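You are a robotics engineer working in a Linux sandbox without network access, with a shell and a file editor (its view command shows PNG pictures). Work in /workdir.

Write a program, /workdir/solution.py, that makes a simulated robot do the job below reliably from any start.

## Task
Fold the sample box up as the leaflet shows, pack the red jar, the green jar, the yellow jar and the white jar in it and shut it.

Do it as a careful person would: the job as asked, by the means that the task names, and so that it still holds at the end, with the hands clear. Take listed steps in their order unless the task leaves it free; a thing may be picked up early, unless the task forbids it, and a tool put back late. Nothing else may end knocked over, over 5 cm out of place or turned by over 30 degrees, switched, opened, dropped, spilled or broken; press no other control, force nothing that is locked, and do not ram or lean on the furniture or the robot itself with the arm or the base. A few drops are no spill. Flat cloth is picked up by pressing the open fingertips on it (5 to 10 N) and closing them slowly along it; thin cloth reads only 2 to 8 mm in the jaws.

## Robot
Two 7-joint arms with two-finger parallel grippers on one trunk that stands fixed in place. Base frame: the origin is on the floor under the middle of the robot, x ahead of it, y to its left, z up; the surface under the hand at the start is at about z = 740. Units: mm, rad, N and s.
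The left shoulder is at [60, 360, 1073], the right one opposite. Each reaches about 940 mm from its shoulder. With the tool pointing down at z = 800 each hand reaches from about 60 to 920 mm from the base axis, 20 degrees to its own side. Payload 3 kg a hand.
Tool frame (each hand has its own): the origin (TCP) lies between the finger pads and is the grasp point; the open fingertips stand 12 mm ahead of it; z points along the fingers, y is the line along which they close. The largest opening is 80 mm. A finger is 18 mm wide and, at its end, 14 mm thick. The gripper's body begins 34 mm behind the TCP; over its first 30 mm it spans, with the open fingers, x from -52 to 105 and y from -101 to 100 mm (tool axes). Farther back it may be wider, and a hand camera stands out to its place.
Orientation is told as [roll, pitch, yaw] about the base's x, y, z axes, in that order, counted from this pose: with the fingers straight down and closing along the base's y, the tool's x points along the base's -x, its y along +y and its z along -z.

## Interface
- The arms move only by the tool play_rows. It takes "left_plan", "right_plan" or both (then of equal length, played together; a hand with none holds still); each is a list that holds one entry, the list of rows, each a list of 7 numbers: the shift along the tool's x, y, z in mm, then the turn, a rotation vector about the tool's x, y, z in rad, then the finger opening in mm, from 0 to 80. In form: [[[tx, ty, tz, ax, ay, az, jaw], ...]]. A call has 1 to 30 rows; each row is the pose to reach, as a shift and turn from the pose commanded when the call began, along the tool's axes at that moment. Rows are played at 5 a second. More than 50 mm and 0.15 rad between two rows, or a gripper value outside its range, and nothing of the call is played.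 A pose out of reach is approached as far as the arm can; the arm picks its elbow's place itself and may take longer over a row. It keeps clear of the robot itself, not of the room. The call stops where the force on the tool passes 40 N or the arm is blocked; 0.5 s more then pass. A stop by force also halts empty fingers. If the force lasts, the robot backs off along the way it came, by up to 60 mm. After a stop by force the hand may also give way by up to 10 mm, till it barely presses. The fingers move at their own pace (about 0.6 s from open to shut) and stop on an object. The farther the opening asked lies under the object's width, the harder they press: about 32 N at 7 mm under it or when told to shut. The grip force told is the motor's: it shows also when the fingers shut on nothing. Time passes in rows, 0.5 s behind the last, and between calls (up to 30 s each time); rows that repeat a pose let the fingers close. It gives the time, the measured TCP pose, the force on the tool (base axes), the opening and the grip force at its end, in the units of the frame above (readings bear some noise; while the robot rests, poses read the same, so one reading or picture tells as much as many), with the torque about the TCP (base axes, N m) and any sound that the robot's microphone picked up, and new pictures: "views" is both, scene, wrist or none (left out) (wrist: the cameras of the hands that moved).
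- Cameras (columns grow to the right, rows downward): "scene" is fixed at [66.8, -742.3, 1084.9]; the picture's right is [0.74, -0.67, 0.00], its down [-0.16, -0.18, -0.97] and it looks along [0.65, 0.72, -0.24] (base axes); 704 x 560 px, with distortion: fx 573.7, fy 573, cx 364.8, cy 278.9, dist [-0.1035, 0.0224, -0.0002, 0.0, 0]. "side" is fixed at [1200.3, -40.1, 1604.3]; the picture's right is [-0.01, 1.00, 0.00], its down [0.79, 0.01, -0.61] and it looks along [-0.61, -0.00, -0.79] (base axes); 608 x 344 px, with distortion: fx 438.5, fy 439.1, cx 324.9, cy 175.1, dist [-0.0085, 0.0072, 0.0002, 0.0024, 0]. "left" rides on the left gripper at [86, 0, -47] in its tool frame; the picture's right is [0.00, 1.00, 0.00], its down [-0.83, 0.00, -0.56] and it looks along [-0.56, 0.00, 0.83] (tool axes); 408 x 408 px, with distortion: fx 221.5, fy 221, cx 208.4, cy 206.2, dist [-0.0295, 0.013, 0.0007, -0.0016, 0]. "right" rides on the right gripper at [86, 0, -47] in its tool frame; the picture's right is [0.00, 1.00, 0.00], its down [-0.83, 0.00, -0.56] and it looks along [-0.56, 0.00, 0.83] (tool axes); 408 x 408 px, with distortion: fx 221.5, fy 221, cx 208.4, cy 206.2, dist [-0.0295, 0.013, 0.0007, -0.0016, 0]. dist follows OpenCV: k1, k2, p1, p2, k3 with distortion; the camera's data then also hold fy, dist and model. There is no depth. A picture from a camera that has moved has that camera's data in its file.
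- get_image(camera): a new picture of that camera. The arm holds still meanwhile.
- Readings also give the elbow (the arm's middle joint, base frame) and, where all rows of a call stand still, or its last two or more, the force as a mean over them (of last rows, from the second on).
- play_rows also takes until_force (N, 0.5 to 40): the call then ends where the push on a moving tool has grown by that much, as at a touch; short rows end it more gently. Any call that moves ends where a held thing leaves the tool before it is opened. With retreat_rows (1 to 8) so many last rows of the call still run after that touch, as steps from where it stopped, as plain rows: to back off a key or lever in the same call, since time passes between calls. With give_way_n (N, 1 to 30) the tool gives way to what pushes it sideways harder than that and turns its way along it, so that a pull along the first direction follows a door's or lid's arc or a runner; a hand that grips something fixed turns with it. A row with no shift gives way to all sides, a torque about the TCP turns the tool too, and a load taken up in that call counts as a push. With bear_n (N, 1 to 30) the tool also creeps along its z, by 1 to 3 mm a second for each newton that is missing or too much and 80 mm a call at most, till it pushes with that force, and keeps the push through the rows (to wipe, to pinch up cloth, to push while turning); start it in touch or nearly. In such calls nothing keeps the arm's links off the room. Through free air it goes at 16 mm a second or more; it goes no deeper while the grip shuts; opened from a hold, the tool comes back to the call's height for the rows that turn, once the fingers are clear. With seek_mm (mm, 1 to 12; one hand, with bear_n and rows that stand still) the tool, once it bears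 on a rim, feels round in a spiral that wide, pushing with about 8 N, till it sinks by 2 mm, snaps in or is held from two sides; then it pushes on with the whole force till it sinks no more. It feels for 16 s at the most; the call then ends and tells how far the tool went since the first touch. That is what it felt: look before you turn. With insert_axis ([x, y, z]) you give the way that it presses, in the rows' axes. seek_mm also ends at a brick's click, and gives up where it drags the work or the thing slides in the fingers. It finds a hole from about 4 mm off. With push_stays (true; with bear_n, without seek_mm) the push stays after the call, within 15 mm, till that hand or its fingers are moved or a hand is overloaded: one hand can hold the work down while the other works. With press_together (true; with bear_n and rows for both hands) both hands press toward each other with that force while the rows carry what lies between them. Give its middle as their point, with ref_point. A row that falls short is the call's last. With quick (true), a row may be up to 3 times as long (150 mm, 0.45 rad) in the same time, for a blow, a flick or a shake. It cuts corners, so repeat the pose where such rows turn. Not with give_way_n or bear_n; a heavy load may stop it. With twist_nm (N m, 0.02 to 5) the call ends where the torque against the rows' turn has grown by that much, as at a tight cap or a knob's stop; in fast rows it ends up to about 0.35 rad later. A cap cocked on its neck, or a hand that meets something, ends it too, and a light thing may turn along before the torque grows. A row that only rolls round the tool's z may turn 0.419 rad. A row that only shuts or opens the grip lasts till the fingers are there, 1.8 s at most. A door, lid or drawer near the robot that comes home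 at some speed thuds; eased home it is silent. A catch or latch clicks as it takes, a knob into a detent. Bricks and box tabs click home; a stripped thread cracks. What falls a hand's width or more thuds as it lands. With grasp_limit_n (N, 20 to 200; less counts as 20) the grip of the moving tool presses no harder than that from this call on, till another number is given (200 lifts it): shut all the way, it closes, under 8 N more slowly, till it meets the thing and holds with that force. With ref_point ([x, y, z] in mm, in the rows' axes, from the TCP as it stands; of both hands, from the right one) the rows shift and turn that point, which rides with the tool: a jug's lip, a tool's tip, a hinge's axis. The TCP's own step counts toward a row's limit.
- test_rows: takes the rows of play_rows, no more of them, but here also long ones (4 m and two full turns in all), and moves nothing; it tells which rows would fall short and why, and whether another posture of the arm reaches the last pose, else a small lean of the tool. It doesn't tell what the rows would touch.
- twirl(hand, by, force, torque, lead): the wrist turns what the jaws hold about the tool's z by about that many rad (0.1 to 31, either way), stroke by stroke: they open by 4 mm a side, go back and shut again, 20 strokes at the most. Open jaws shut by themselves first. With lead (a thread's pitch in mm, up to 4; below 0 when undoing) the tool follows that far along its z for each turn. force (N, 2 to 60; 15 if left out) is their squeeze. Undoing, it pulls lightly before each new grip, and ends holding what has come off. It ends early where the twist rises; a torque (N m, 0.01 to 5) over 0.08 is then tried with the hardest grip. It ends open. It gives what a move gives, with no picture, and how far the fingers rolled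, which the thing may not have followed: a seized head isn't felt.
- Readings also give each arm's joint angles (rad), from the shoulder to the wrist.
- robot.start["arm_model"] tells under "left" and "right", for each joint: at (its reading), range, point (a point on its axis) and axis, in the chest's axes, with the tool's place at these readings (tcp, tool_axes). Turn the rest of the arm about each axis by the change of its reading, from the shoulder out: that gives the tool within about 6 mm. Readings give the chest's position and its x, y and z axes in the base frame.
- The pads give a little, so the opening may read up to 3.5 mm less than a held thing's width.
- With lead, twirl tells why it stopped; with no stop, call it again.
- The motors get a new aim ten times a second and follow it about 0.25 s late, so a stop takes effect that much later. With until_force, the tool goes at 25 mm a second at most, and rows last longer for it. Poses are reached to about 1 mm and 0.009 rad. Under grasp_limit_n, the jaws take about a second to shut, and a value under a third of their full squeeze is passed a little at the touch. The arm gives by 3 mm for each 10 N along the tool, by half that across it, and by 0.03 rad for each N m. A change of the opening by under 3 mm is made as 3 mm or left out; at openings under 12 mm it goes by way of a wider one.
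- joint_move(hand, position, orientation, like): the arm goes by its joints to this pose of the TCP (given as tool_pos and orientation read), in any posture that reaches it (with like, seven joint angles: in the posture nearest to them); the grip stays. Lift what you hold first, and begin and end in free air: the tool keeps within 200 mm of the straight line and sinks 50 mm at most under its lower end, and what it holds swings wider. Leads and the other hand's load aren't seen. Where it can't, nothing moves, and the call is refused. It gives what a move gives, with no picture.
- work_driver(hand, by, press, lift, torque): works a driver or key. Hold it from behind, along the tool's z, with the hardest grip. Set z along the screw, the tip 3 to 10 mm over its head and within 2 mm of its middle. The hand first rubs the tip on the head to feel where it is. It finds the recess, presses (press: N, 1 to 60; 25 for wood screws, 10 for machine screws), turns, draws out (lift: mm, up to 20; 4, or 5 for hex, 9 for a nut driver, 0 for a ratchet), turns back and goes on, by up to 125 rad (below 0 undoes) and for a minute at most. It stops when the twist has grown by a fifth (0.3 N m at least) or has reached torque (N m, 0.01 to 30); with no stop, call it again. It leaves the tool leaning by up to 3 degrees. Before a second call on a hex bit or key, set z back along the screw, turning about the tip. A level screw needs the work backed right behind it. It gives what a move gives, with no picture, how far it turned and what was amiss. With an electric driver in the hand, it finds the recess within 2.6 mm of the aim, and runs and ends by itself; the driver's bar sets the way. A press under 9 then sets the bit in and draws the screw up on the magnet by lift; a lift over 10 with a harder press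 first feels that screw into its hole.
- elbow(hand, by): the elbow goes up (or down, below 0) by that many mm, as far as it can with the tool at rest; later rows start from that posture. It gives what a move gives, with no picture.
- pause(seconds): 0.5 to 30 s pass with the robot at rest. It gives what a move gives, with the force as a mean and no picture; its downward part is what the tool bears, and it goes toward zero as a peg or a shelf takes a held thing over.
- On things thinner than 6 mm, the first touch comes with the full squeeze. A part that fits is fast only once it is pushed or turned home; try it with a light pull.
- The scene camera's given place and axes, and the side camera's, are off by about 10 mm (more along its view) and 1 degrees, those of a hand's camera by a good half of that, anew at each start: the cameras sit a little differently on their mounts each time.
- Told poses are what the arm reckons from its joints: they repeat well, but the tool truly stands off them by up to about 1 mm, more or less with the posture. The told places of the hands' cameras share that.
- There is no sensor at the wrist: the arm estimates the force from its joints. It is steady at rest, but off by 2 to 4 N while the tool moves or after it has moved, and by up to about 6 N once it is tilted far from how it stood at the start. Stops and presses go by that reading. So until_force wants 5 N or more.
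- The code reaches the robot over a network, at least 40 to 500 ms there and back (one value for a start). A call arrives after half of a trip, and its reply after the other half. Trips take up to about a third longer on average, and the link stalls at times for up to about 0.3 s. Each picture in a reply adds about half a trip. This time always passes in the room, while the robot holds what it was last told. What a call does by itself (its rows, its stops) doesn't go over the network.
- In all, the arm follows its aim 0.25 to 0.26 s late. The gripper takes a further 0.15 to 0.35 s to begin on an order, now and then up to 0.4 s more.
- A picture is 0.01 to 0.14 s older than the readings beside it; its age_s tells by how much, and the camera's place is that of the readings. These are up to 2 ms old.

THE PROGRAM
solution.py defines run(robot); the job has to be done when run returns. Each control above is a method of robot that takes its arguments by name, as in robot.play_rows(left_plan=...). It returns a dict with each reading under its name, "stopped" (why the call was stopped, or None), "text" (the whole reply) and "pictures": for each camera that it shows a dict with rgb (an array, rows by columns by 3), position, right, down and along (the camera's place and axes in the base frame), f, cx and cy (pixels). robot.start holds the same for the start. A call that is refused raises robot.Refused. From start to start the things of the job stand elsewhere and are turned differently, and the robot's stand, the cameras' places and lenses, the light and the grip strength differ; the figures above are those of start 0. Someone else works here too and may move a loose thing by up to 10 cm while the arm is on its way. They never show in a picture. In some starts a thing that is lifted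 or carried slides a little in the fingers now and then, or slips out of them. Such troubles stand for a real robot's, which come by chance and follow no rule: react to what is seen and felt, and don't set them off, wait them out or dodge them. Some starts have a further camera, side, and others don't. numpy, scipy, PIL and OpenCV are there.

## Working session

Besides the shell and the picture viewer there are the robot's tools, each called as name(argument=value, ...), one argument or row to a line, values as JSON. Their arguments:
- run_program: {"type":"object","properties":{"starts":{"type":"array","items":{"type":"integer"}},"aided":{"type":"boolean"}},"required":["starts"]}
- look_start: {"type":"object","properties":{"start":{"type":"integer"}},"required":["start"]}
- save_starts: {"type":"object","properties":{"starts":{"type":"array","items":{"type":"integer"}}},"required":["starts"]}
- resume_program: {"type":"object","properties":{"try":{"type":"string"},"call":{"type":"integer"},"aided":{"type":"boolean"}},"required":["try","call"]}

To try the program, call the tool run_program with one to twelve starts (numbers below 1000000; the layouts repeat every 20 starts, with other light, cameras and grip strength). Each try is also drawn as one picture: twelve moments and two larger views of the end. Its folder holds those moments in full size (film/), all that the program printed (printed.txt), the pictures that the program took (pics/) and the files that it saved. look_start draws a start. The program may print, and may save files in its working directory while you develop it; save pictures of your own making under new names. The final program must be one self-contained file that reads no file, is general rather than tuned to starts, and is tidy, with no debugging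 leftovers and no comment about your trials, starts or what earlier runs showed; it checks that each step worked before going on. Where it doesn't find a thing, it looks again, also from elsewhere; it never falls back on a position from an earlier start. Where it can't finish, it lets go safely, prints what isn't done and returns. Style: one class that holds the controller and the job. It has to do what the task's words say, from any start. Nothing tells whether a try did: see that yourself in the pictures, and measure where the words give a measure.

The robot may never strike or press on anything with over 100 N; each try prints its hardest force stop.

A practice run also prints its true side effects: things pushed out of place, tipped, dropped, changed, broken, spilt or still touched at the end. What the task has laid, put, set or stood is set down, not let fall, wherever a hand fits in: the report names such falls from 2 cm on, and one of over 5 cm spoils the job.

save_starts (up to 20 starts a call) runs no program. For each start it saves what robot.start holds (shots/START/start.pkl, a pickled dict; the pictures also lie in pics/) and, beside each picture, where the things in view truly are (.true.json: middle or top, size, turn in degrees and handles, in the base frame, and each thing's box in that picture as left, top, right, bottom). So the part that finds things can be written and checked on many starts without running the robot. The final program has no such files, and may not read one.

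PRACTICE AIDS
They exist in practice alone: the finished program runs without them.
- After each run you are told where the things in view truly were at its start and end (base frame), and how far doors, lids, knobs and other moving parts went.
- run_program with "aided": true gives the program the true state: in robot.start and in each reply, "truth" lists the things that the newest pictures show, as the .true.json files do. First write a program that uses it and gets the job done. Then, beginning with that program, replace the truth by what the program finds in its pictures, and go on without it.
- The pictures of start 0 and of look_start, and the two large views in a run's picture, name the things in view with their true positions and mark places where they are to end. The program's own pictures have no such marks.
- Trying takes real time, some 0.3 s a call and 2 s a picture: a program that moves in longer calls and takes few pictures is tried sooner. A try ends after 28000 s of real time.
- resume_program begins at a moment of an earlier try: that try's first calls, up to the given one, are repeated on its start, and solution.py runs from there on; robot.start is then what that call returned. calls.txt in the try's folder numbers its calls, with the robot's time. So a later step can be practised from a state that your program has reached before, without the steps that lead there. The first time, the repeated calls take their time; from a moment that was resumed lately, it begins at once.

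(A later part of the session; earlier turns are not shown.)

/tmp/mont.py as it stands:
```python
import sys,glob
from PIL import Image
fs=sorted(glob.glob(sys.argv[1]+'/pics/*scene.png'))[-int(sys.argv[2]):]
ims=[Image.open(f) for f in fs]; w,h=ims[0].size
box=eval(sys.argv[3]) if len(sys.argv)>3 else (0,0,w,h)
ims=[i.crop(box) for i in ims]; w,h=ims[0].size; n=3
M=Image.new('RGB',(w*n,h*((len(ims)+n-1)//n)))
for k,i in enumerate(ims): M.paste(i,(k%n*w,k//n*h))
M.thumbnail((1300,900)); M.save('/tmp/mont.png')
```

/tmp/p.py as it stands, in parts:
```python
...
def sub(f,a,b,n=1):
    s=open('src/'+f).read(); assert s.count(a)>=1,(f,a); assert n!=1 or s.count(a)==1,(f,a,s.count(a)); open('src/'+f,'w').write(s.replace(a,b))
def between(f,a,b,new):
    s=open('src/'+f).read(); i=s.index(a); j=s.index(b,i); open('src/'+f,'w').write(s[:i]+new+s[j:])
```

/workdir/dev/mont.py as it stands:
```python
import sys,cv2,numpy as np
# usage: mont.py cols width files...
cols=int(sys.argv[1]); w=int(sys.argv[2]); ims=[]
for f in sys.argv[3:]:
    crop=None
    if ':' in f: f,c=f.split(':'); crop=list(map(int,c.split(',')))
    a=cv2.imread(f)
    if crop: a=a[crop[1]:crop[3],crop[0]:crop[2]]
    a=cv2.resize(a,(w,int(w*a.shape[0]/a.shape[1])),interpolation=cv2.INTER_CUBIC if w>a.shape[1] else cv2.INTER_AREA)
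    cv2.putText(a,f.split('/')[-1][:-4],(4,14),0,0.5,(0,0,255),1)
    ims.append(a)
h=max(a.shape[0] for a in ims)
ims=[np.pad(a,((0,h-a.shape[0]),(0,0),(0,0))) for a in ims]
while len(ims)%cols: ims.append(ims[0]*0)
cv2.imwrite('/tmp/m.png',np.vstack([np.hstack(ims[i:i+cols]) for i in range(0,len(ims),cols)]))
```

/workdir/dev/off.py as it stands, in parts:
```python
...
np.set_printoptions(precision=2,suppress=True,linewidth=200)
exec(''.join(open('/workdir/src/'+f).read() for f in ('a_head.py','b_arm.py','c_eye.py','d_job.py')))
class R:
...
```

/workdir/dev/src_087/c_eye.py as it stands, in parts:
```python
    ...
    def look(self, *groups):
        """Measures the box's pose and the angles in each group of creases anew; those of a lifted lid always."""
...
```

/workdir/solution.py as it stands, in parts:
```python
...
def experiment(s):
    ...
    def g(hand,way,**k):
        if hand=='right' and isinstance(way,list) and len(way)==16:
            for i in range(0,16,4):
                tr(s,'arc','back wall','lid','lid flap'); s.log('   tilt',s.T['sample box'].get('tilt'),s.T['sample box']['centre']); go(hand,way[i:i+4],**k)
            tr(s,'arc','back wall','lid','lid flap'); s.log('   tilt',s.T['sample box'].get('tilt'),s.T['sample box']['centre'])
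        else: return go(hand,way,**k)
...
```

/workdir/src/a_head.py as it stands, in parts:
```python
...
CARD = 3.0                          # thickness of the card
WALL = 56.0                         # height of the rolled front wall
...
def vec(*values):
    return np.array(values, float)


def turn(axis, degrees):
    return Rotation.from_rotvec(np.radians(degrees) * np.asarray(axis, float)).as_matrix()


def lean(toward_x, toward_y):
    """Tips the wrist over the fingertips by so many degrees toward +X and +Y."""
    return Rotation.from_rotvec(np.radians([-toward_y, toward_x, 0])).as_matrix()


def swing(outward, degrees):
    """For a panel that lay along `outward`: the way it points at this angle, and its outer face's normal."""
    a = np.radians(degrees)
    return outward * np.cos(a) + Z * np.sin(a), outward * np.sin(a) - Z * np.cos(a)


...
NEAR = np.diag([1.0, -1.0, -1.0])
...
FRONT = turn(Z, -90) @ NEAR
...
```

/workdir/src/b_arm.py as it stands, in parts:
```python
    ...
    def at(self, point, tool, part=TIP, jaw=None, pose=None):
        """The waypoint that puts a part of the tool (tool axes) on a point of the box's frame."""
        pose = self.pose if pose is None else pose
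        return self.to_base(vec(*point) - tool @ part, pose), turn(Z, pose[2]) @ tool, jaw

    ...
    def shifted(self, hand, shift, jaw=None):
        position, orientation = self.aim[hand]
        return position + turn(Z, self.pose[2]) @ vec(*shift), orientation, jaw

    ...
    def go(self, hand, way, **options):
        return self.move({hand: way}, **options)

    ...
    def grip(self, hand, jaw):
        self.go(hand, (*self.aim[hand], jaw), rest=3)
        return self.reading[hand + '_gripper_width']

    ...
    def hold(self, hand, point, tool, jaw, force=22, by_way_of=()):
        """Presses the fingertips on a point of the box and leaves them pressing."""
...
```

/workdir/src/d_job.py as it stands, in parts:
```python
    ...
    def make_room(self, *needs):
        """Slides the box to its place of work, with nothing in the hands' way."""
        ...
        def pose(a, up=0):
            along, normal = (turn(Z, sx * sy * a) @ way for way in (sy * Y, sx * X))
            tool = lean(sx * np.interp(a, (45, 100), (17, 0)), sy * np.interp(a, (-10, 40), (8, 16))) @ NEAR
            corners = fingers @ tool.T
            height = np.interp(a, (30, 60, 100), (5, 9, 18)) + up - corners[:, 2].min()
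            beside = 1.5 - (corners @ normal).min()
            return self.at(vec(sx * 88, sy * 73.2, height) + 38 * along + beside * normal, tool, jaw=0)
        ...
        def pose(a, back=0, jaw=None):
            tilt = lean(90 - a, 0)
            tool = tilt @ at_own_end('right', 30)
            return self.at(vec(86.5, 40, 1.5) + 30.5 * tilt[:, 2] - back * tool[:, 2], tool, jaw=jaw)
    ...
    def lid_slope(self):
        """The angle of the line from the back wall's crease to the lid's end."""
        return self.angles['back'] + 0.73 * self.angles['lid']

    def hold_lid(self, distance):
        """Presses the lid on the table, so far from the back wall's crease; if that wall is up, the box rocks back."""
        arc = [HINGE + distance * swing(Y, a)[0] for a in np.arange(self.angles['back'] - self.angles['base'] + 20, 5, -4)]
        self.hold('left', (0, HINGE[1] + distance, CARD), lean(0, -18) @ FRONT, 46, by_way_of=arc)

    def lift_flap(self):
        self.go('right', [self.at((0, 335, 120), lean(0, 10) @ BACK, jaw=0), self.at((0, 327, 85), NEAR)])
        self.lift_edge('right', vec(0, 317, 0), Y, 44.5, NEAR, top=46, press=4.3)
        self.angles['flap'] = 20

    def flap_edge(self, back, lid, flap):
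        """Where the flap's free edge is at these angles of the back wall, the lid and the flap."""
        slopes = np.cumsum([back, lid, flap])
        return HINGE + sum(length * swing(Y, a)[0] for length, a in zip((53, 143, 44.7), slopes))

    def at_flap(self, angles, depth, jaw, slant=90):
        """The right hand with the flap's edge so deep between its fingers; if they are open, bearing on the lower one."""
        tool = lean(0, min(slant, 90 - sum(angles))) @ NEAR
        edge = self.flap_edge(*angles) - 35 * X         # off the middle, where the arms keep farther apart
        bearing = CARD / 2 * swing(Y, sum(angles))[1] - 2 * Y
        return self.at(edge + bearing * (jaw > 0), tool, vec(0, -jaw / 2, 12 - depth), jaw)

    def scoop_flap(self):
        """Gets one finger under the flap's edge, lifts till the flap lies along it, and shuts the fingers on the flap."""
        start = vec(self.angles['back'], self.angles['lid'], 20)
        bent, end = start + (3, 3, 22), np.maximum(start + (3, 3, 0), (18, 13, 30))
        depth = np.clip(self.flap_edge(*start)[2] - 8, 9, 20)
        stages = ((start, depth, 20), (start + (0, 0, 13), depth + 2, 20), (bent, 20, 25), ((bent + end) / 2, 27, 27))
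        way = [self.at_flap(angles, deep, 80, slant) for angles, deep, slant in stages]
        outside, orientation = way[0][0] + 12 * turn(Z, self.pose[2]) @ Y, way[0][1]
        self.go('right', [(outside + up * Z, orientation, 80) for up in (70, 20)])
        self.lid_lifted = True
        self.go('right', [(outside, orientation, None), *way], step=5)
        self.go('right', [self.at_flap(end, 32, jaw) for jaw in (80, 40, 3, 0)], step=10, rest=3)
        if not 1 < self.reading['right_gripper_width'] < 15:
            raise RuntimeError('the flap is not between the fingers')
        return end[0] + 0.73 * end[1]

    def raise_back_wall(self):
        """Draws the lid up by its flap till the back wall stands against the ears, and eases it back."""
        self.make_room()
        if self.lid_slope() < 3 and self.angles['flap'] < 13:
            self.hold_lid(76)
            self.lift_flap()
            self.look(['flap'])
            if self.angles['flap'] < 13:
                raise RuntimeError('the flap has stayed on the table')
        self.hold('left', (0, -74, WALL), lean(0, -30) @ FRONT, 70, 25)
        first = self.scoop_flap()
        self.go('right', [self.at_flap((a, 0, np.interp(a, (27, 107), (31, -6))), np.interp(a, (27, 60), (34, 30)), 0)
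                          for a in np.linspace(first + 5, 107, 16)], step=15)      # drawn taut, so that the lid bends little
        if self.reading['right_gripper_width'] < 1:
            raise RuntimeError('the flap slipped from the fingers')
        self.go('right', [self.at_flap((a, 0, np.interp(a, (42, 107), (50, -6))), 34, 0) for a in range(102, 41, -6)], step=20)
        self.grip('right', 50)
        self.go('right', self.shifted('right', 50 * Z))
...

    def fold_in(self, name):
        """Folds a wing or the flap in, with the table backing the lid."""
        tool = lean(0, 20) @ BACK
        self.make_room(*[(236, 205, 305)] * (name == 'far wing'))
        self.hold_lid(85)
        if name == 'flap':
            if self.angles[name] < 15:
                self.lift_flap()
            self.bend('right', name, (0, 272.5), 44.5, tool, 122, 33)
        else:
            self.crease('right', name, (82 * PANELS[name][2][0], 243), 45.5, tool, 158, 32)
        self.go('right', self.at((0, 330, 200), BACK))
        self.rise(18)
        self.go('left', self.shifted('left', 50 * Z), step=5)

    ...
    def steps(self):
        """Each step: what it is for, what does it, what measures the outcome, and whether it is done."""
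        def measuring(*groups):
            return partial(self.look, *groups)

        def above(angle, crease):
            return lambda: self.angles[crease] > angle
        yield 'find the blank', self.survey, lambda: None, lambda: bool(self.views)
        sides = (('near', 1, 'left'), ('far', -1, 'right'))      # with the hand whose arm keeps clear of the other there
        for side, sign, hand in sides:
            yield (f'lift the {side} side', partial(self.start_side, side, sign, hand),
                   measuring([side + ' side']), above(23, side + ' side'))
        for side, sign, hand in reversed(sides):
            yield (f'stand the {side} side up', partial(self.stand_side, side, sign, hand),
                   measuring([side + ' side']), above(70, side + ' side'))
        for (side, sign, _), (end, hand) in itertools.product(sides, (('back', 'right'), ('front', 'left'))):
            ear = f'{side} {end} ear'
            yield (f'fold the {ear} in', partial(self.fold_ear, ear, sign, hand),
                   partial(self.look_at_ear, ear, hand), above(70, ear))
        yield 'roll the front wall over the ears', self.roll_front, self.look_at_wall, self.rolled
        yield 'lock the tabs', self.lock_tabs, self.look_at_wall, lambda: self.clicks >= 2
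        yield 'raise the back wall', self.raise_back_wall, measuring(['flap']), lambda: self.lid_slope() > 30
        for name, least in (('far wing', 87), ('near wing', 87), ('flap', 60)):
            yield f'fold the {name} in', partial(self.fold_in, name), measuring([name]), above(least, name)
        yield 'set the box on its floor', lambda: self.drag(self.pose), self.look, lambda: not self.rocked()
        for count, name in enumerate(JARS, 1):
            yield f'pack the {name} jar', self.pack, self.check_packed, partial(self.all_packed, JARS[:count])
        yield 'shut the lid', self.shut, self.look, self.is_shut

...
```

View /tmp/mont.png

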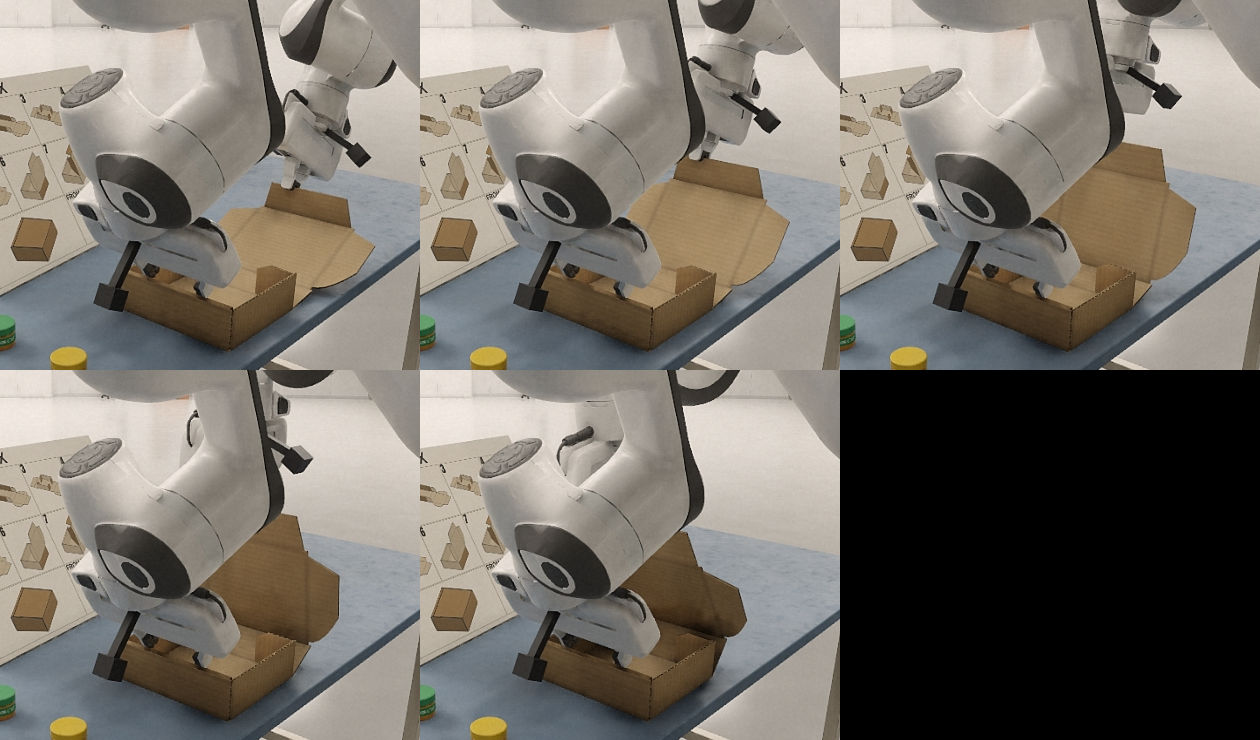

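```bash
cd /workdir && python3 - <<'E'
import sys; sys.path.insert(0,'/tmp')
from p import *
between('d_job.py','    def at_flap(self','    def fold_in(self','''    def at_flap(self, angles, depth, jaw, slant=90):
        """The right hand with the flap's edge so deep between its fingers; if they are open, lying on the lower one."""
        tool = lean(0, min(slant, 90 - sum(angles))) @ NEAR
        edge = self.flap_edge(*angles) - 35 * X         # off the middle, where the arms keep farther apart
        return self.at(edge + CARD / 2 * swing(Y, sum(angles))[1] * (jaw > 0), tool, vec(0, -jaw / 2, 12 - depth), jaw)

    def scoop_flap(self):
        """Gets one finger under the flap's edge, lifts till the flap lies along it, and shuts the fingers on the flap.

        The edge clings to the finger and stays about as deep as it is met. Gives that depth and the lid's slope.
        """
        start = vec(self.angles['back'], self.angles['lid'], 20)
        bent, end = start + (0, 0, 16), np.maximum(start + (4, 0, 0), (14, 9, 32))
        depth = np.clip(self.flap_edge(*start)[2] - 6, 11, 18)
        position, orientation, _ = self.at_flap(start, depth - 2, 80, slant=20)
        outside = position + 10 * turn(Z, self.pose[2]) @ Y
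        self.go('right', [(outside + up * Z, orientation, 80) for up in (70, 20)])
        self.lid_lifted = True
        self.go('right', [(place, orientation, None) for place in (outside, position)]
                + [self.at_flap(bent + f * (end - bent), depth, 80, slant=20 + 15 * f) for f in np.linspace(0, 1, 4)], step=5)
        self.go('right', [self.at_flap(end, depth, jaw) for jaw in (80, 40, 3, 0)], step=10, rest=3)
        if not 1 < self.reading['right_gripper_width'] < 10:
            raise RuntimeError('the flap is not between the fingers')
        return depth, end[0] + 0.73 * end[1]

    def raise_back_wall(self):
        """Draws the lid up by its flap till the back wall stands against the ears, and eases it back."""
        self.make_room()
        if self.lid_slope() < 3 and self.angles['flap'] < 13:
            self.hold_lid(76)
            self.lift_flap()
            self.look(['flap'])
            if self.angles['flap'] < 13:
                raise RuntimeError('the flap has stayed on the table')
        self.hold('left', (0, -74, WALL), lean(0, -30) @ FRONT, 70, 25)
        depth, first = self.scoop_flap()
        taut = [self.at_flap((a, 0, np.interp(a, (27, 107), (31, -6))), depth - np.interp(a, (27, 60), (0, 6)), 0)
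                for a in np.linspace(first + 5, 107, 16)]      # a slack lid would bend at its own crease instead
        self.go('right', taut, step=15)
        if self.reading['right_gripper_width'] < 1:
            raise RuntimeError('the flap slipped from the fingers')
        self.go('right', [self.at_flap((a, 0, np.interp(a, (42, 107), (50, -6))), depth - 1, 0)
                          for a in range(102, 41, -6)], step=20)
        self.grip('right', 50)
        self.go('right', self.shifted('right', 50 * Z))
        self.angles.update(back=34, lid=4, flap=20)

''')
sub('d_job.py',"measuring(['flap']), lambda: self.lid_slope() > 30","measuring(['flap']), above(22, 'back')")
E
sed -i "s/s.log('   tilt',s.T\['sample box'\].get('tilt'),s.T\['sample box'\]\['centre'\])/s.log('   z',s.T['sample box']['centre'][2],s.T['sample box lid']['centre'])/g" /tmp/e2.txt; dev/x runs/096_start53/state_311.pkl < /tmp/e2.txt
```

```text
(no output)
```

resume_program(
  try="096_start53",
  call=311,
  aided=true,
)

```text
start 53: the program ran to its end; ended at 791 s after 27 calls; force stops 0; side effects: none; picture: runs/098_start53/film.png
truly, at the start (base frame, mm): sample box middle [635.0, -113.0, 741.0], turned 151.0 degrees; red jar middle [763.0, 224.0, 755.0], turned 170.0 degrees; sample box inside top [634.0, -114.0, 743.0], turned 151.0 degrees; green jar middle [744.0, 118.0, 755.0], turned -105.0 degrees; yellow jar middle [580.0, 111.0, 755.0], turned 119.0 degrees; white jar middle [574.0, 303.0, 755.0], turned 40.0 degrees; sample box back wall middle [585.0, -203.0, 741.0], turned to -0.0 degrees (shut 90.0, open 0.0); sample box lid middle [537.0, -288.0, 741.0], turned to 0.0 degrees (shut 90.0, open 0.0); sample box left back ear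 middle [684.0, -258.0, 741.0], turned to 0.0 degrees (shut 90.0, open 0.0); sample box right back ear middle [486.0, -147.0, 741.0], turned to 0.0 degrees (shut 90.0, open 0.0); sample box left lid wing middle [624.0, -341.0, 741.0], turned to 0.0 degrees (shut 90.0, open 0.0); sample box right lid wing middle [446.0, -241.0, 741.0], turned to 0.0 degrees (shut 90.0, open 0.0); sample box right front ear middle [587.0, 32.0, 741.0], turned to -0.0 degrees (shut 90.0, open 0.0); sample box lid flap middle [491.0, -370.0, 741.0], turned to 0.0 degrees (shut 90.0, open 0.0); sample box left side middle [734.0, -168.0, 741.0], turned to -0.0 degrees (shut 90.0, open 0.0); sample box right side middle [537.0, -57.0, 741.0], turned to -0.0 degrees (shut 90.0, open 0.0)
truly, at the end (base frame, mm): sample box middle [568.0, -74.0, 741.0], turned -180.0 degrees; red jar middle [763.0, 224.0, 755.0], turned 170.0 degrees; sample box inside top [568.0, -76.0, 743.0], turned -180.0 degrees; green jar middle [695.0, 169.0, 755.0], turned -105.0 degrees; yellow jar middle [577.0, 167.0, 755.0], turned 119.0 degrees; white jar middle [574.0, 303.0, 755.0], turned 40.0 degrees; sample box lid flap middle [568.0, -322.0, 874.0], turned to 21.2 degrees (shut 90.0, open 0.0); sample box lid middle [568.0, -252.0, 814.0], turned to 2.3 degrees (shut 90.0, open 0.0); sample box right lid wing middle [466.0, -255.0, 815.0], turned to 0.2 degrees (shut 90.0, open 0.0); sample box wall top middle [568.0, -1.0, 795.0], turned to 87.7 degrees (shut 90.0, open 0.0); sample box left lid wing middle [670.0, -255.0, 816.0], turned to 0.2 degrees (shut 90.0, open 0.0); sample box front wall middle [568.0, 3.0, 768.0], turned to 89.5 degrees (shut 90.0, open 0.0); sample box inner wall middle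 [568.0, -4.0, 769.0], turned to 91.5 degrees (shut 90.0, open 0.0); sample box left front ear middle [625.0, -1.0, 768.0], turned to 89.6 degrees (shut 90.0, open 0.0); sample box right front ear middle [510.0, -1.0, 768.0], turned to 89.6 degrees (shut 90.0, open 0.0); sample box back wall middle [568.0, -173.0, 756.0], turned to 34.0 degrees (shut 90.0, open 0.0)
truly, parts that move: sample box back wall turns from 90 (shut) to 0 (open) degrees: -0 at the start, -0 to 34 on the way, 34 at the end; sample box lid turns from 90 (shut) to 0 (open) degrees: 0 at the start, 0 to 16.7 on the way, 2.3 at the end; sample box left back ear turns from 90 (shut) to 0 (open) degrees: 0 at the start, 0 to 0 on the way, 0 at the end; sample box right back ear turns from 90 (shut) to 0 (open) degrees: 0 at the start, 0 to 87.6 on the way, 87.6 at the end; sample box left lid wing turns from 90 (shut) to 0 (open) degrees: 0 at the start, 0 to 0.2 on the way, 0.2 at the end; sample box right lid wing turns from 90 (shut) to 0 (open) degrees: 0 at the start, 0 to 0.2 on the way, 0.2 at the end; sample box right front ear turns from 90 (shut) to 0 (open) degrees: -0 at the start, -0 to 90.7 on the way, 89.6 at the end; sample box lid flap turns from 90 (shut) to 0 (open) degrees: 0 at the start, -10.5 to 46.1 on the way, 21.2 at the end
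```

```bash
cd /workdir && cat runs/098_start53/log.txt | cut -c1-170; python3 /tmp/mont.py runs/098_start53 5 "(300,100,620,380)"
```

```text
[11 757s] arc bw=None lid=8.8 lf=32.5 L(-1.6,-72.5,70.8)F(3,-4,24)w69.9 R(-33.9,285.5,106.8)F(0,-2,0)w2.6
[11 757s]    z 746.0 [569.0, -271.0, 788.0]
[13 761s] arc bw=None lid=13.4 lf=21.9 L(-2.4,-72.8,70.7)F(2,-4,25)w69.9 R(-34.2,242.2,176.2)F(-0,1,-1)w2.6
[13 761s]    z 747.0 [569.0, -250.0, 830.0]
[15 764s] arc bw=None lid=11.8 lf=12.1 L(-2.7,-73.0,70.7)F(1,-4,23)w69.9 R(-34.4,175.3,227.2)F(1,3,-0)w2.6
[15 764s]    z 748.0 [570.0, -213.0, 863.0]
[17 768s] arc bw=None lid=9.3 lf=2.0 L(-2.9,-72.6,70.7)F(1,-4,25)w69.9 R(-34.3,93.6,248.4)F(0,4,1)w2.6
[17 768s]    z 747.0 [570.0, -167.0, 877.0]
[19 771s] arc bw=None lid=16.7 lf=-10.5 L(-3.1,-73.4,71.1)F(0,-4,25)w69.9 R(-34.4,9.3,240.1)F(1,3,2)w2.6
[19 771s]    z 748.0 [570.0, -121.0, 874.0]
[27 789s] look q0.97 (568,-73,180) err(-0.0,-0.7)y-0.2 bac=33/34 lid=3/2 fla=19/21
[27 789s] end
```

```bash
cd /workdir && ls src dev runs | tail -60 && wc -l src/*.py && cat dev/mk && cat /tmp/e1.txt
```

```text
076_start63
076_start64
076_start65
076_start66
076_start67
076_start68
077_start69
077_start70
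077_start71
077_start72
077_start73
077_start74
078_start75
078_start76
078_start77
078_start78
078_start79
078_start80
079_start64
080_start64
081_start64
082_start64
083_start64
084_start64
085_start64
086_start64
087_start41
087_start42
087_start43
087_start44
087_start45
087_start46
088_start46
089_start46
090_start46
091_start46
092_start46
093_start46
094_start42
094_start45
094_start46
094_start47
094_start48
094_start49
095_start42
096_start50
096_start51
096_start52
096_start53
096_start54
096_start55
097_start53
098_start53

src:
a_head.py
b_arm.py
c_eye.py
d_job.py
z_dev.py
  122 src/a_head.py
  212 src/b_arm.py
  385 src/c_eye.py
  744 src/d_job.py
   74 src/z_dev.py
 1537 total
#!/bin/bash
# mk [final] | mk FIRST LAST [state.pkl]
cd /workdir; cat src/a_head.py src/b_arm.py src/c_eye.py src/d_job.py > solution.py
[ "$1" = final ] && exit
cat src/z_dev.py >> solution.py
[ -n "$1" ] && echo "FIRST,LAST=$1,$2" >> solution.py
[ -n "$3" ] && python3 -c "
import base64,zlib,sys; print('STATE=%r'%base64.b64encode(zlib.compress(open('$3','rb').read())))" >> solution.py
python3 -c "import ast;ast.parse(open('solution.py').read())"
s.angles['flap']=20
s.pose=s.pose+(0,DY,0)
s.make_room=lambda *a:None
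sc=s.scoop_flap
def f():
    r=sc(); tr(s,'scooped','back wall','lid','lid flap'); return r
s.scoop_flap=f
s.raise_back_wall()
s.look(['flap'])
```

```bash
cd /workdir && cat src/a_head.py src/b_arm.py
```

```text
"""Fold the sample box up, pack the four jars in it and shut it.

Most places are given in the box's own frame: the origin lies on the table under the middle of the
box's base, Y points toward the lid, Z up, and X toward the near side (the one facing the robot).
"""
import contextlib
import itertools
import re
from functools import partial

import cv2
import numpy as np
from scipy.optimize import least_squares
from scipy.spatial.transform import Rotation

TABLE = 740.0                       # height of the table top
CARD = 3.0                          # thickness of the card
WALL = 56.0                         # height of the rolled front wall
JAR_RADIUS, JAR_HEIGHT = 19.5, 30.0
GRASP = 24.0                        # height at which a jar is held
JARS = ('red', 'green', 'yellow', 'white')
HANDS = ('left', 'right')
OTHER = {'left': 'right', 'right': 'left'}
END = {'left': -1, 'right': 1}      # the end of the box, along its Y, that is each hand's own
SHOULDER = {'left': np.array([60.0, 360.0]), 'right': np.array([60.0, -360.0])}
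X, Y, Z = np.eye(3)
AROUND = np.stack(np.meshgrid(*[np.arange(-45, 46.0)] * 2, indexing='ij'), -1)      # a fine map around a jar


def vec(*values):
    return np.array(values, float)


def turn(axis, degrees):
    return Rotation.from_rotvec(np.radians(degrees) * np.asarray(axis, float)).as_matrix()


def lean(toward_x, toward_y):
    """Tips the wrist over the fingertips by so many degrees toward +X and +Y."""
    return Rotation.from_rotvec(np.radians([-toward_y, toward_x, 0])).as_matrix()


def swing(outward, degrees):
    """For a panel that lay along `outward`: the way it points at this angle, and its outer face's normal."""
    a = np.radians(degrees)
    return outward * np.cos(a) + Z * np.sin(a), outward * np.sin(a) - Z * np.cos(a)


# Tool orientations with the fingers down, named by the side on which the hand's camera sits.
NEAR = np.diag([1.0, -1.0, -1.0])
BACK = turn(Z, 90) @ NEAR
FRONT = turn(Z, -90) @ NEAR
NEUTRAL = np.diag([-1.0, 1.0, -1.0])        # what the robot tells as orientation [0, 0, 0]
TIP = vec(0, 0, 12)                         # the fingertips' middle in the tool frame
CAMERA = vec(86, 0, -47)                    # the hand camera's place in the tool frame


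def at_own_end(hand, slant):
    """A hand's orientation toward its own end of the box: its camera on that side, its wrist leaned that way."""
    return lean(0, END[hand] * slant) @ (FRONT if hand == 'left' else BACK)


def blank():
    """The flat blank: panel -> (parent, point on the crease, way from the crease to the free edge, outline)."""
    def both_sides(half):
        return half + [(-x, y) for x, y in reversed(half)]
    panels = {
        'base': (None, None, None, both_sides([(86.5, -76.5), (86.5, 76.5)])),
        'front': ('base', (0, -76.5), -Y, both_sides([(87, -76.5), (87, -130)])),
        'top': ('front', (0, -130), -Y, both_sides([(84.5, -130), (84.5, -136.5)])),
        'inner': ('top', (0, -136.5), -Y, both_sides([(84.2, -136.5), (80.7, -187.7)])),
        'back': ('base', (0, 76.5), Y, both_sides([(87, 76.5), (87, 129.5)])),
        'lid': ('back', (0, 129.5), Y, both_sides([(83, 129.5), (83, 272.5)])),
        'flap': ('lid', (0, 272.5), Y, both_sides([(77.7, 272.5), (65.7, 317.2)])),
    }
    side = [(86.5, -73.2), (139.8, -73.2), (139.8, 73.2), (86.5, 73.2)]
    ear = [(89.5, 73.2), (137.8, 73.2), (137.8, 113.6), (127.8, 133.1), (89.5, 133.1)]
    wing = [(82, 135.5), (96, 140.5), (108, 152), (117.6, 166.2), (127.2, 185.5), (127.2, 248.7), (82, 266)]
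    for name, s in (('near', 1), ('far', -1)):
        def mirror(outline, t=1):
            return [(s * x, t * y) for x, y in outline]
        panels[name + ' side'] = ('base', (s * 86.5, 0), s * X, mirror(side))
        panels[name + ' front ear'] = (name + ' side', (0, -73.2), -Y, mirror(ear, -1))
        panels[name + ' back ear'] = (name + ' side', (0, 73.2), Y, mirror(ear))
        panels[name + ' wing'] = ('lid', (s * 82, 0), s * X, mirror(wing))
        panels[name + ' tab'] = ('inner', (0, -187.7), -Y, mirror([(31, -187.7), (31, -190.7), (65, -190.7), (65, -187.7)]))
    return panels


PANELS = blank()
HINGE = vec(0, 76.5, CARD / 2)  # on the back wall's crease
ROLLED = {'front': 90, 'inner': 90, 'near side': 89, 'far side': 89, 'near front ear': 90, 'far front ear': 90}


class BoxPacker:
    """Drives both arms, keeps track of the box and the jars through the hand cameras, and does the job."""

    CELL = 4.0      # grain of the table's map

    def __init__(self, robot):
        self.robot = robot
        self.reading = dict(robot.start)
        self.aim = {hand: self.measured(hand) for hand in HANDS}
        self.jaw = {hand: float(np.clip(self.reading[hand + '_gripper_width'], 0, 80)) for hand in HANDS}
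        self.clicks = 0
        self.carried = None                                 # the jar in the left hand
        self.holder = None                                  # the hand that holds the box,
        self.held_at, self.push = np.zeros(3), 0            # where it stood last, and how hard it bears down
        self.mount = {hand: np.zeros(6) for hand in HANDS}  # each camera's shift and turn off its told place
        self.table_warmth = {}
        self.cells = np.stack(np.meshgrid(np.arange(200, 1000, self.CELL), np.arange(-700, 700, self.CELL), indexing='ij'), -1)
        self.bare = np.zeros(self.cells.shape[:2], bool)    # where the table's top has been seen
        self.covered = self.bare.copy()                     # where the box or a jar has stood
        self.rim = self.rims()
        self.pose = vec(550, -120, 180)                     # the box's x, y and yaw; only a place to begin looking
        self.angles = dict.fromkeys(PANELS, 0.0)
        self.farther = dict.fromkeys(PANELS, 0)             # how much more than usual each panel needs bending
        self.lid_lifted = False
        self.jars = {}                                      # each jar's place,
        self.axis = dict.fromkeys(JARS, Z)                  # and the way from its foot to its cap
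        self.views = []

    # ------------------------------------------------------------------ moving the arms

    def note(self, reply):
        self.reading.update(reply)
        self.clicks += str(reply.get('heard')).count('click')
        return reply

    def measured(self, hand):
        orientation = Rotation.from_euler('xyz', self.reading[hand + '_orientation']).as_matrix() @ NEUTRAL
        return vec(*self.reading[hand + '_tool_pos']), orientation

    def to_base(self, point, pose=None):
        pose = self.pose if pose is None else pose
        return vec(pose[0], pose[1], TABLE) + turn(Z, pose[2]) @ point

    def to_box(self, point, pose=None):
        pose = self.pose if pose is None else pose
        return (point - vec(pose[0], pose[1], TABLE)) @ turn(Z, pose[2])

    def at(self, point, tool, part=TIP, jaw=None, pose=None):
        """The waypoint that puts a part of the tool (tool axes) on a point of the box's frame."""
        pose = self.pose if pose is None else pose
        return self.to_base(vec(*point) - tool @ part, pose), turn(Z, pose[2]) @ tool, jaw

    def aimed(self, hand, part):
        position, orientation = self.aim[hand]
        return self.to_box(position + orientation @ part)

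    def shifted(self, hand, shift, jaw=None):
        position, orientation = self.aim[hand]
        return position + turn(Z, self.pose[2]) @ vec(*shift), orientation, jaw

    @staticmethod
    def foot(tool, jaw=0, toward=0 * X):
        """The fingertips' lowest edge or corner; of those on the side `toward`, if that is given."""
        corners = np.array([(9 * a, (jaw / 2 + 14) * b, 12) for a in (-1, 1) for b in (-1, 1)])
        merit = corners @ tool.T @ (3 * toward - Z)
        return corners[merit > merit.max() - 0.3].mean(axis=0)

    def rows_for(self, ways, step):
        """Cuts the hands' waypoints into equally many poses, none farther apart than a row may be."""
        poses = {hand: [(*self.aim[hand], self.jaw[hand])] for hand in ways}
        for i in range(max(map(len, ways.values()))):
            legs = {}
            for hand, way in ways.items():
                (p0, r0, j0), (p1, r1, j1) = poses[hand][-1], way[min(i, len(way) - 1)]
                legs[hand] = (p0, r0, j0, p1 - p0, Rotation.from_matrix(r0.T @ r1).as_rotvec(), 0 if j1 is None else j1 - j0)
            count = int(max(max(np.linalg.norm(leg[3]) / step, np.linalg.norm(leg[4]) / 0.14) for leg in legs.values())) + 1
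            for hand, (p0, r0, j0, shift, twist, opening) in legs.items():
                for f in np.arange(1, count + 1) / count:
                    poses[hand].append((p0 + f * shift, r0 @ Rotation.from_rotvec(f * twist).as_matrix(), j0 + f * opening))
        return {hand: way[1:] for hand, way in poses.items()}

    def play(self, batch, **options):
        """Plays one call's poses and follows where they leave each hand's aim. Gives the rows played and why it stopped."""
        plans = {}
        for hand, way in batch.items():
            position, orientation = self.aim[hand]
            plans[hand + '_plan'] = [[[*((p - position) @ orientation).tolist(),
                                       *Rotation.from_matrix(orientation.T @ r).as_rotvec().tolist(),
                                       float(np.clip(jaw, 0, 80))] for p, r, jaw in way]]
        reply = self.note(self.robot.play_rows(views='none', **plans, **options))
        stopped = reply['stopped'] or ''
        short = re.search(r'out of reach.*?row (\d+)', reply['text'])      # a row that falls short ends the call, too
        row = re.search(r'row (\d+)', stopped) or short
        for hand, way in batch.items():
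            played = min(int(row.group(1)), len(way)) if row else len(way)
            before = way[played - 2][0] if played > 1 else self.aim[hand][0]
            position, orientation, self.jaw[hand] = way[played - 1]
            here = self.measured(hand)
            if "row's line" in stopped:
                leg = position - before
                position = before + leg * np.clip((here[0] - before) @ leg / max(leg @ leg, 1e-9), -3, 1)
            elif stopped or 'bear_n' in options or (short and np.linalg.norm(here[0] - position) > 3):
                position, orientation = here
            self.aim[hand] = (position, orientation)
        return played, stopped

    def move(self, ways, step=40, rest=0, **options):
        """Moves the hands through their waypoints. Tells whether a touch (until_force) ended the move."""
        if self.holder in ways:
            self.holder = None
        poses = self.rows_for({hand: way if isinstance(way, list) else [way] for hand, way in ways.items()}, step)
        poses = {hand: way + way[-1:] * rest for hand, way in poses.items()}
        jolts = 0
        while any(poses.values()):
            played, stopped = self.play({hand: way[:30] for hand, way in poses.items()}, **options)
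            poses = {hand: way[played:] for hand, way in poses.items()}
            overload = 'passed its limit' in stopped
            if 'held thing' in stopped:
                if self.carried:
                    name, self.carried = self.carried, None
                    self.jars[name] = self.measured('left')[0][:2]
                    raise RuntimeError(f'the {name} jar slipped from the fingers')
            elif overload and self.holder and jolts < 2 and (self.holder in stopped or 'until_force' in options):
                jolts += 1
                self.press(self.holder)         # an overload of either hand ends the holding hand's push
                if 'until_force' in options:
                    return True
            elif overload or 'blocked' in stopped:
                raise RuntimeError('a hand ran into something')
            elif stopped:
                return True
        return False

    def go(self, hand, way, **options):
        return self.move({hand: way}, **options)

    def settle(self, hand, way, **options):
        """Goes to a waypoint in free air and counts further moves from where the hand has truly come to rest."""
        self.go(hand, way, rest=1, **options)
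        self.aim[hand] = self.measured(hand)

    def grip(self, hand, jaw):
        self.go(hand, (*self.aim[hand], jaw), rest=3)
        return self.reading[hand + '_gripper_width']

    def wait(self, seconds):
        self.note(self.robot.pause(seconds=seconds))

    def give(self):
        """How far the hand that holds the box has been drawn along with it."""
        return (self.measured(self.holder)[0] - self.held_at) * (1, 1, 0) if self.holder else 0 * X

    def follow_holder(self):
        shift = self.give()
        self.pose, self.held_at = self.pose + shift, self.held_at + shift

    def touch(self, hand, end, force=6):
        """Creeps toward a waypoint. Tells whether it met something that pushes back, yields, or stops it twice."""
        way, given, first = end[0] - self.aim[hand][0], self.give(), None
        way /= np.linalg.norm(way)
        for _ in range(6):
            stopped = self.go(hand, end, step=1.2, until_force=force)
            if (self.give() - given) @ way > 0.8:
                return True
            if not stopped:
                return False
            here = self.aim[hand][0]
            if -way @ self.reading[hand + '_wrist_force'] > force or (first is not None and np.linalg.norm(here - first) < 1.5):
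                return True
            first = here
        return True

    def take_posture(self, hand, waypoint, wrist=None):
        """Goes by the joints to a waypoint high over the table, with the elbow upright."""
        position, orientation, _ = waypoint
        sign = -1 if hand == 'left' else 1
        out = (position - 207 * orientation[:, 2])[:2] - SHOULDER[hand]
        heading = np.arctan2(out[1], out[0])
        roll = (heading - np.arctan2(-orientation[1, 0], -orientation[0, 0]) + np.pi) % (2 * np.pi) - np.pi
        shoulder, elbow = (np.interp(np.linalg.norm(out), (300, 550, 750), a) for a in ((-0.6, 0.1, 0.8), (2.8, 2.2, 1.2)))
        like = [sign * heading, shoulder, 0, elbow, *(wrist or (0, np.pi - shoulder - elbow, sign * roll))]
        self.note(self.robot.joint_move(hand=hand, position=position.tolist(), like=[float(q) for q in like],
                                        orientation=Rotation.from_matrix(orientation @ NEUTRAL).as_euler('xyz').tolist()))
        self.aim[hand] = (position, orientation)

    def rise(self, height):
        """Lifts both hands straight up till their fingertips are so high over the table; singly if one holds the other up."""
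        for hands, slack in ((HANDS, 2), (['left'], 25), (['right'], 25)):
            missing = {hand: height - self.aimed(hand, TIP)[2] for hand in hands}
            ways = {hand: [self.shifted(hand, Z * min(up, 15)), self.shifted(hand, Z * up)]
                    for hand, up in missing.items() if up > slack}
            if ways:
                self.move(ways, step=30)
            for hand in hands:
                if np.linalg.norm(self.measured(hand)[0] - self.aim[hand][0]) > 2:
                    self.aim[hand] = self.measured(hand)

    def within_reach(self, hand, point, tool):
        """The tool's orientation, leaned toward the arm's shoulder if the point lies too far out, and away if too near."""
        home = self.to_box(vec(*SHOULDER[hand], TABLE)) - (point - 219 * tool[:, 2]) * (1, 1, 0)
        distance = np.linalg.norm(home[:2])
        return lean(*home[:2] / distance * np.interp(distance, (276, 325, 772, 877), (-14, 0, 0, 30))) @ tool

    def press(self, hand):
        """Makes a hand bear down on the box and stay so."""
        if self.push:
            self.go(hand, self.shifted(hand, 0 * Z), rest=4, bear_n=self.push, push_stays=True,
                    insert_axis=(-self.aim[hand][1][2]).tolist())
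        self.holder = hand

    def hold(self, hand, point, tool, jaw, force=22, by_way_of=()):
        """Presses the fingertips on a point of the box and leaves them pressing."""
        point, foot = vec(*point), self.foot(tool, jaw)
        first, *further = by_way_of or [point + Z * 25]
        self.go(hand, [self.at(first + Z * up, tool, foot, jaw) for up in (45, 0)])
        self.check_unmoved(hand)
        self.go(hand, [self.at(place, tool, foot) for place in (*further, point + Z * 3.5)], step=12)
        self.go(hand, self.at(point - Z * 6, tool, foot), step=0.6, until_force=5)
        self.go(hand, self.shifted(hand, -1.5 * Z), step=0.5)
        self.push = force
        self.press(hand)
        self.held_at = self.measured(hand)[0]
        if abs(self.aimed(hand, foot)[2] - point[2]) > 8:
            raise RuntimeError('the box is not under the holding hand')

    def let_go(self):
        """Frees both hands from whatever they are at."""
        for hand in sorted(HANDS, key=lambda hand: hand == self.holder):
            try:
                self.aim[hand] = self.measured(hand)
                if hand == 'left' and self.carried:
                    self.set_down(self.jars[self.carried], self.aim[hand][1])
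                elif self.reading[hand + '_gripper_force'] > 15 and self.reading[hand + '_gripper_width'] > 1:
                    self.grip(hand, min(self.reading[hand + '_gripper_width'] + 25, 80))
                position, orientation = self.aim[hand]
                self.go(hand, (position - 45 * orientation[:, 2] + 10 * Z, orientation, None), step=10)
            except (RuntimeError, self.robot.Refused) as trouble:
                print('while letting go:', trouble)
        self.carried = None
```

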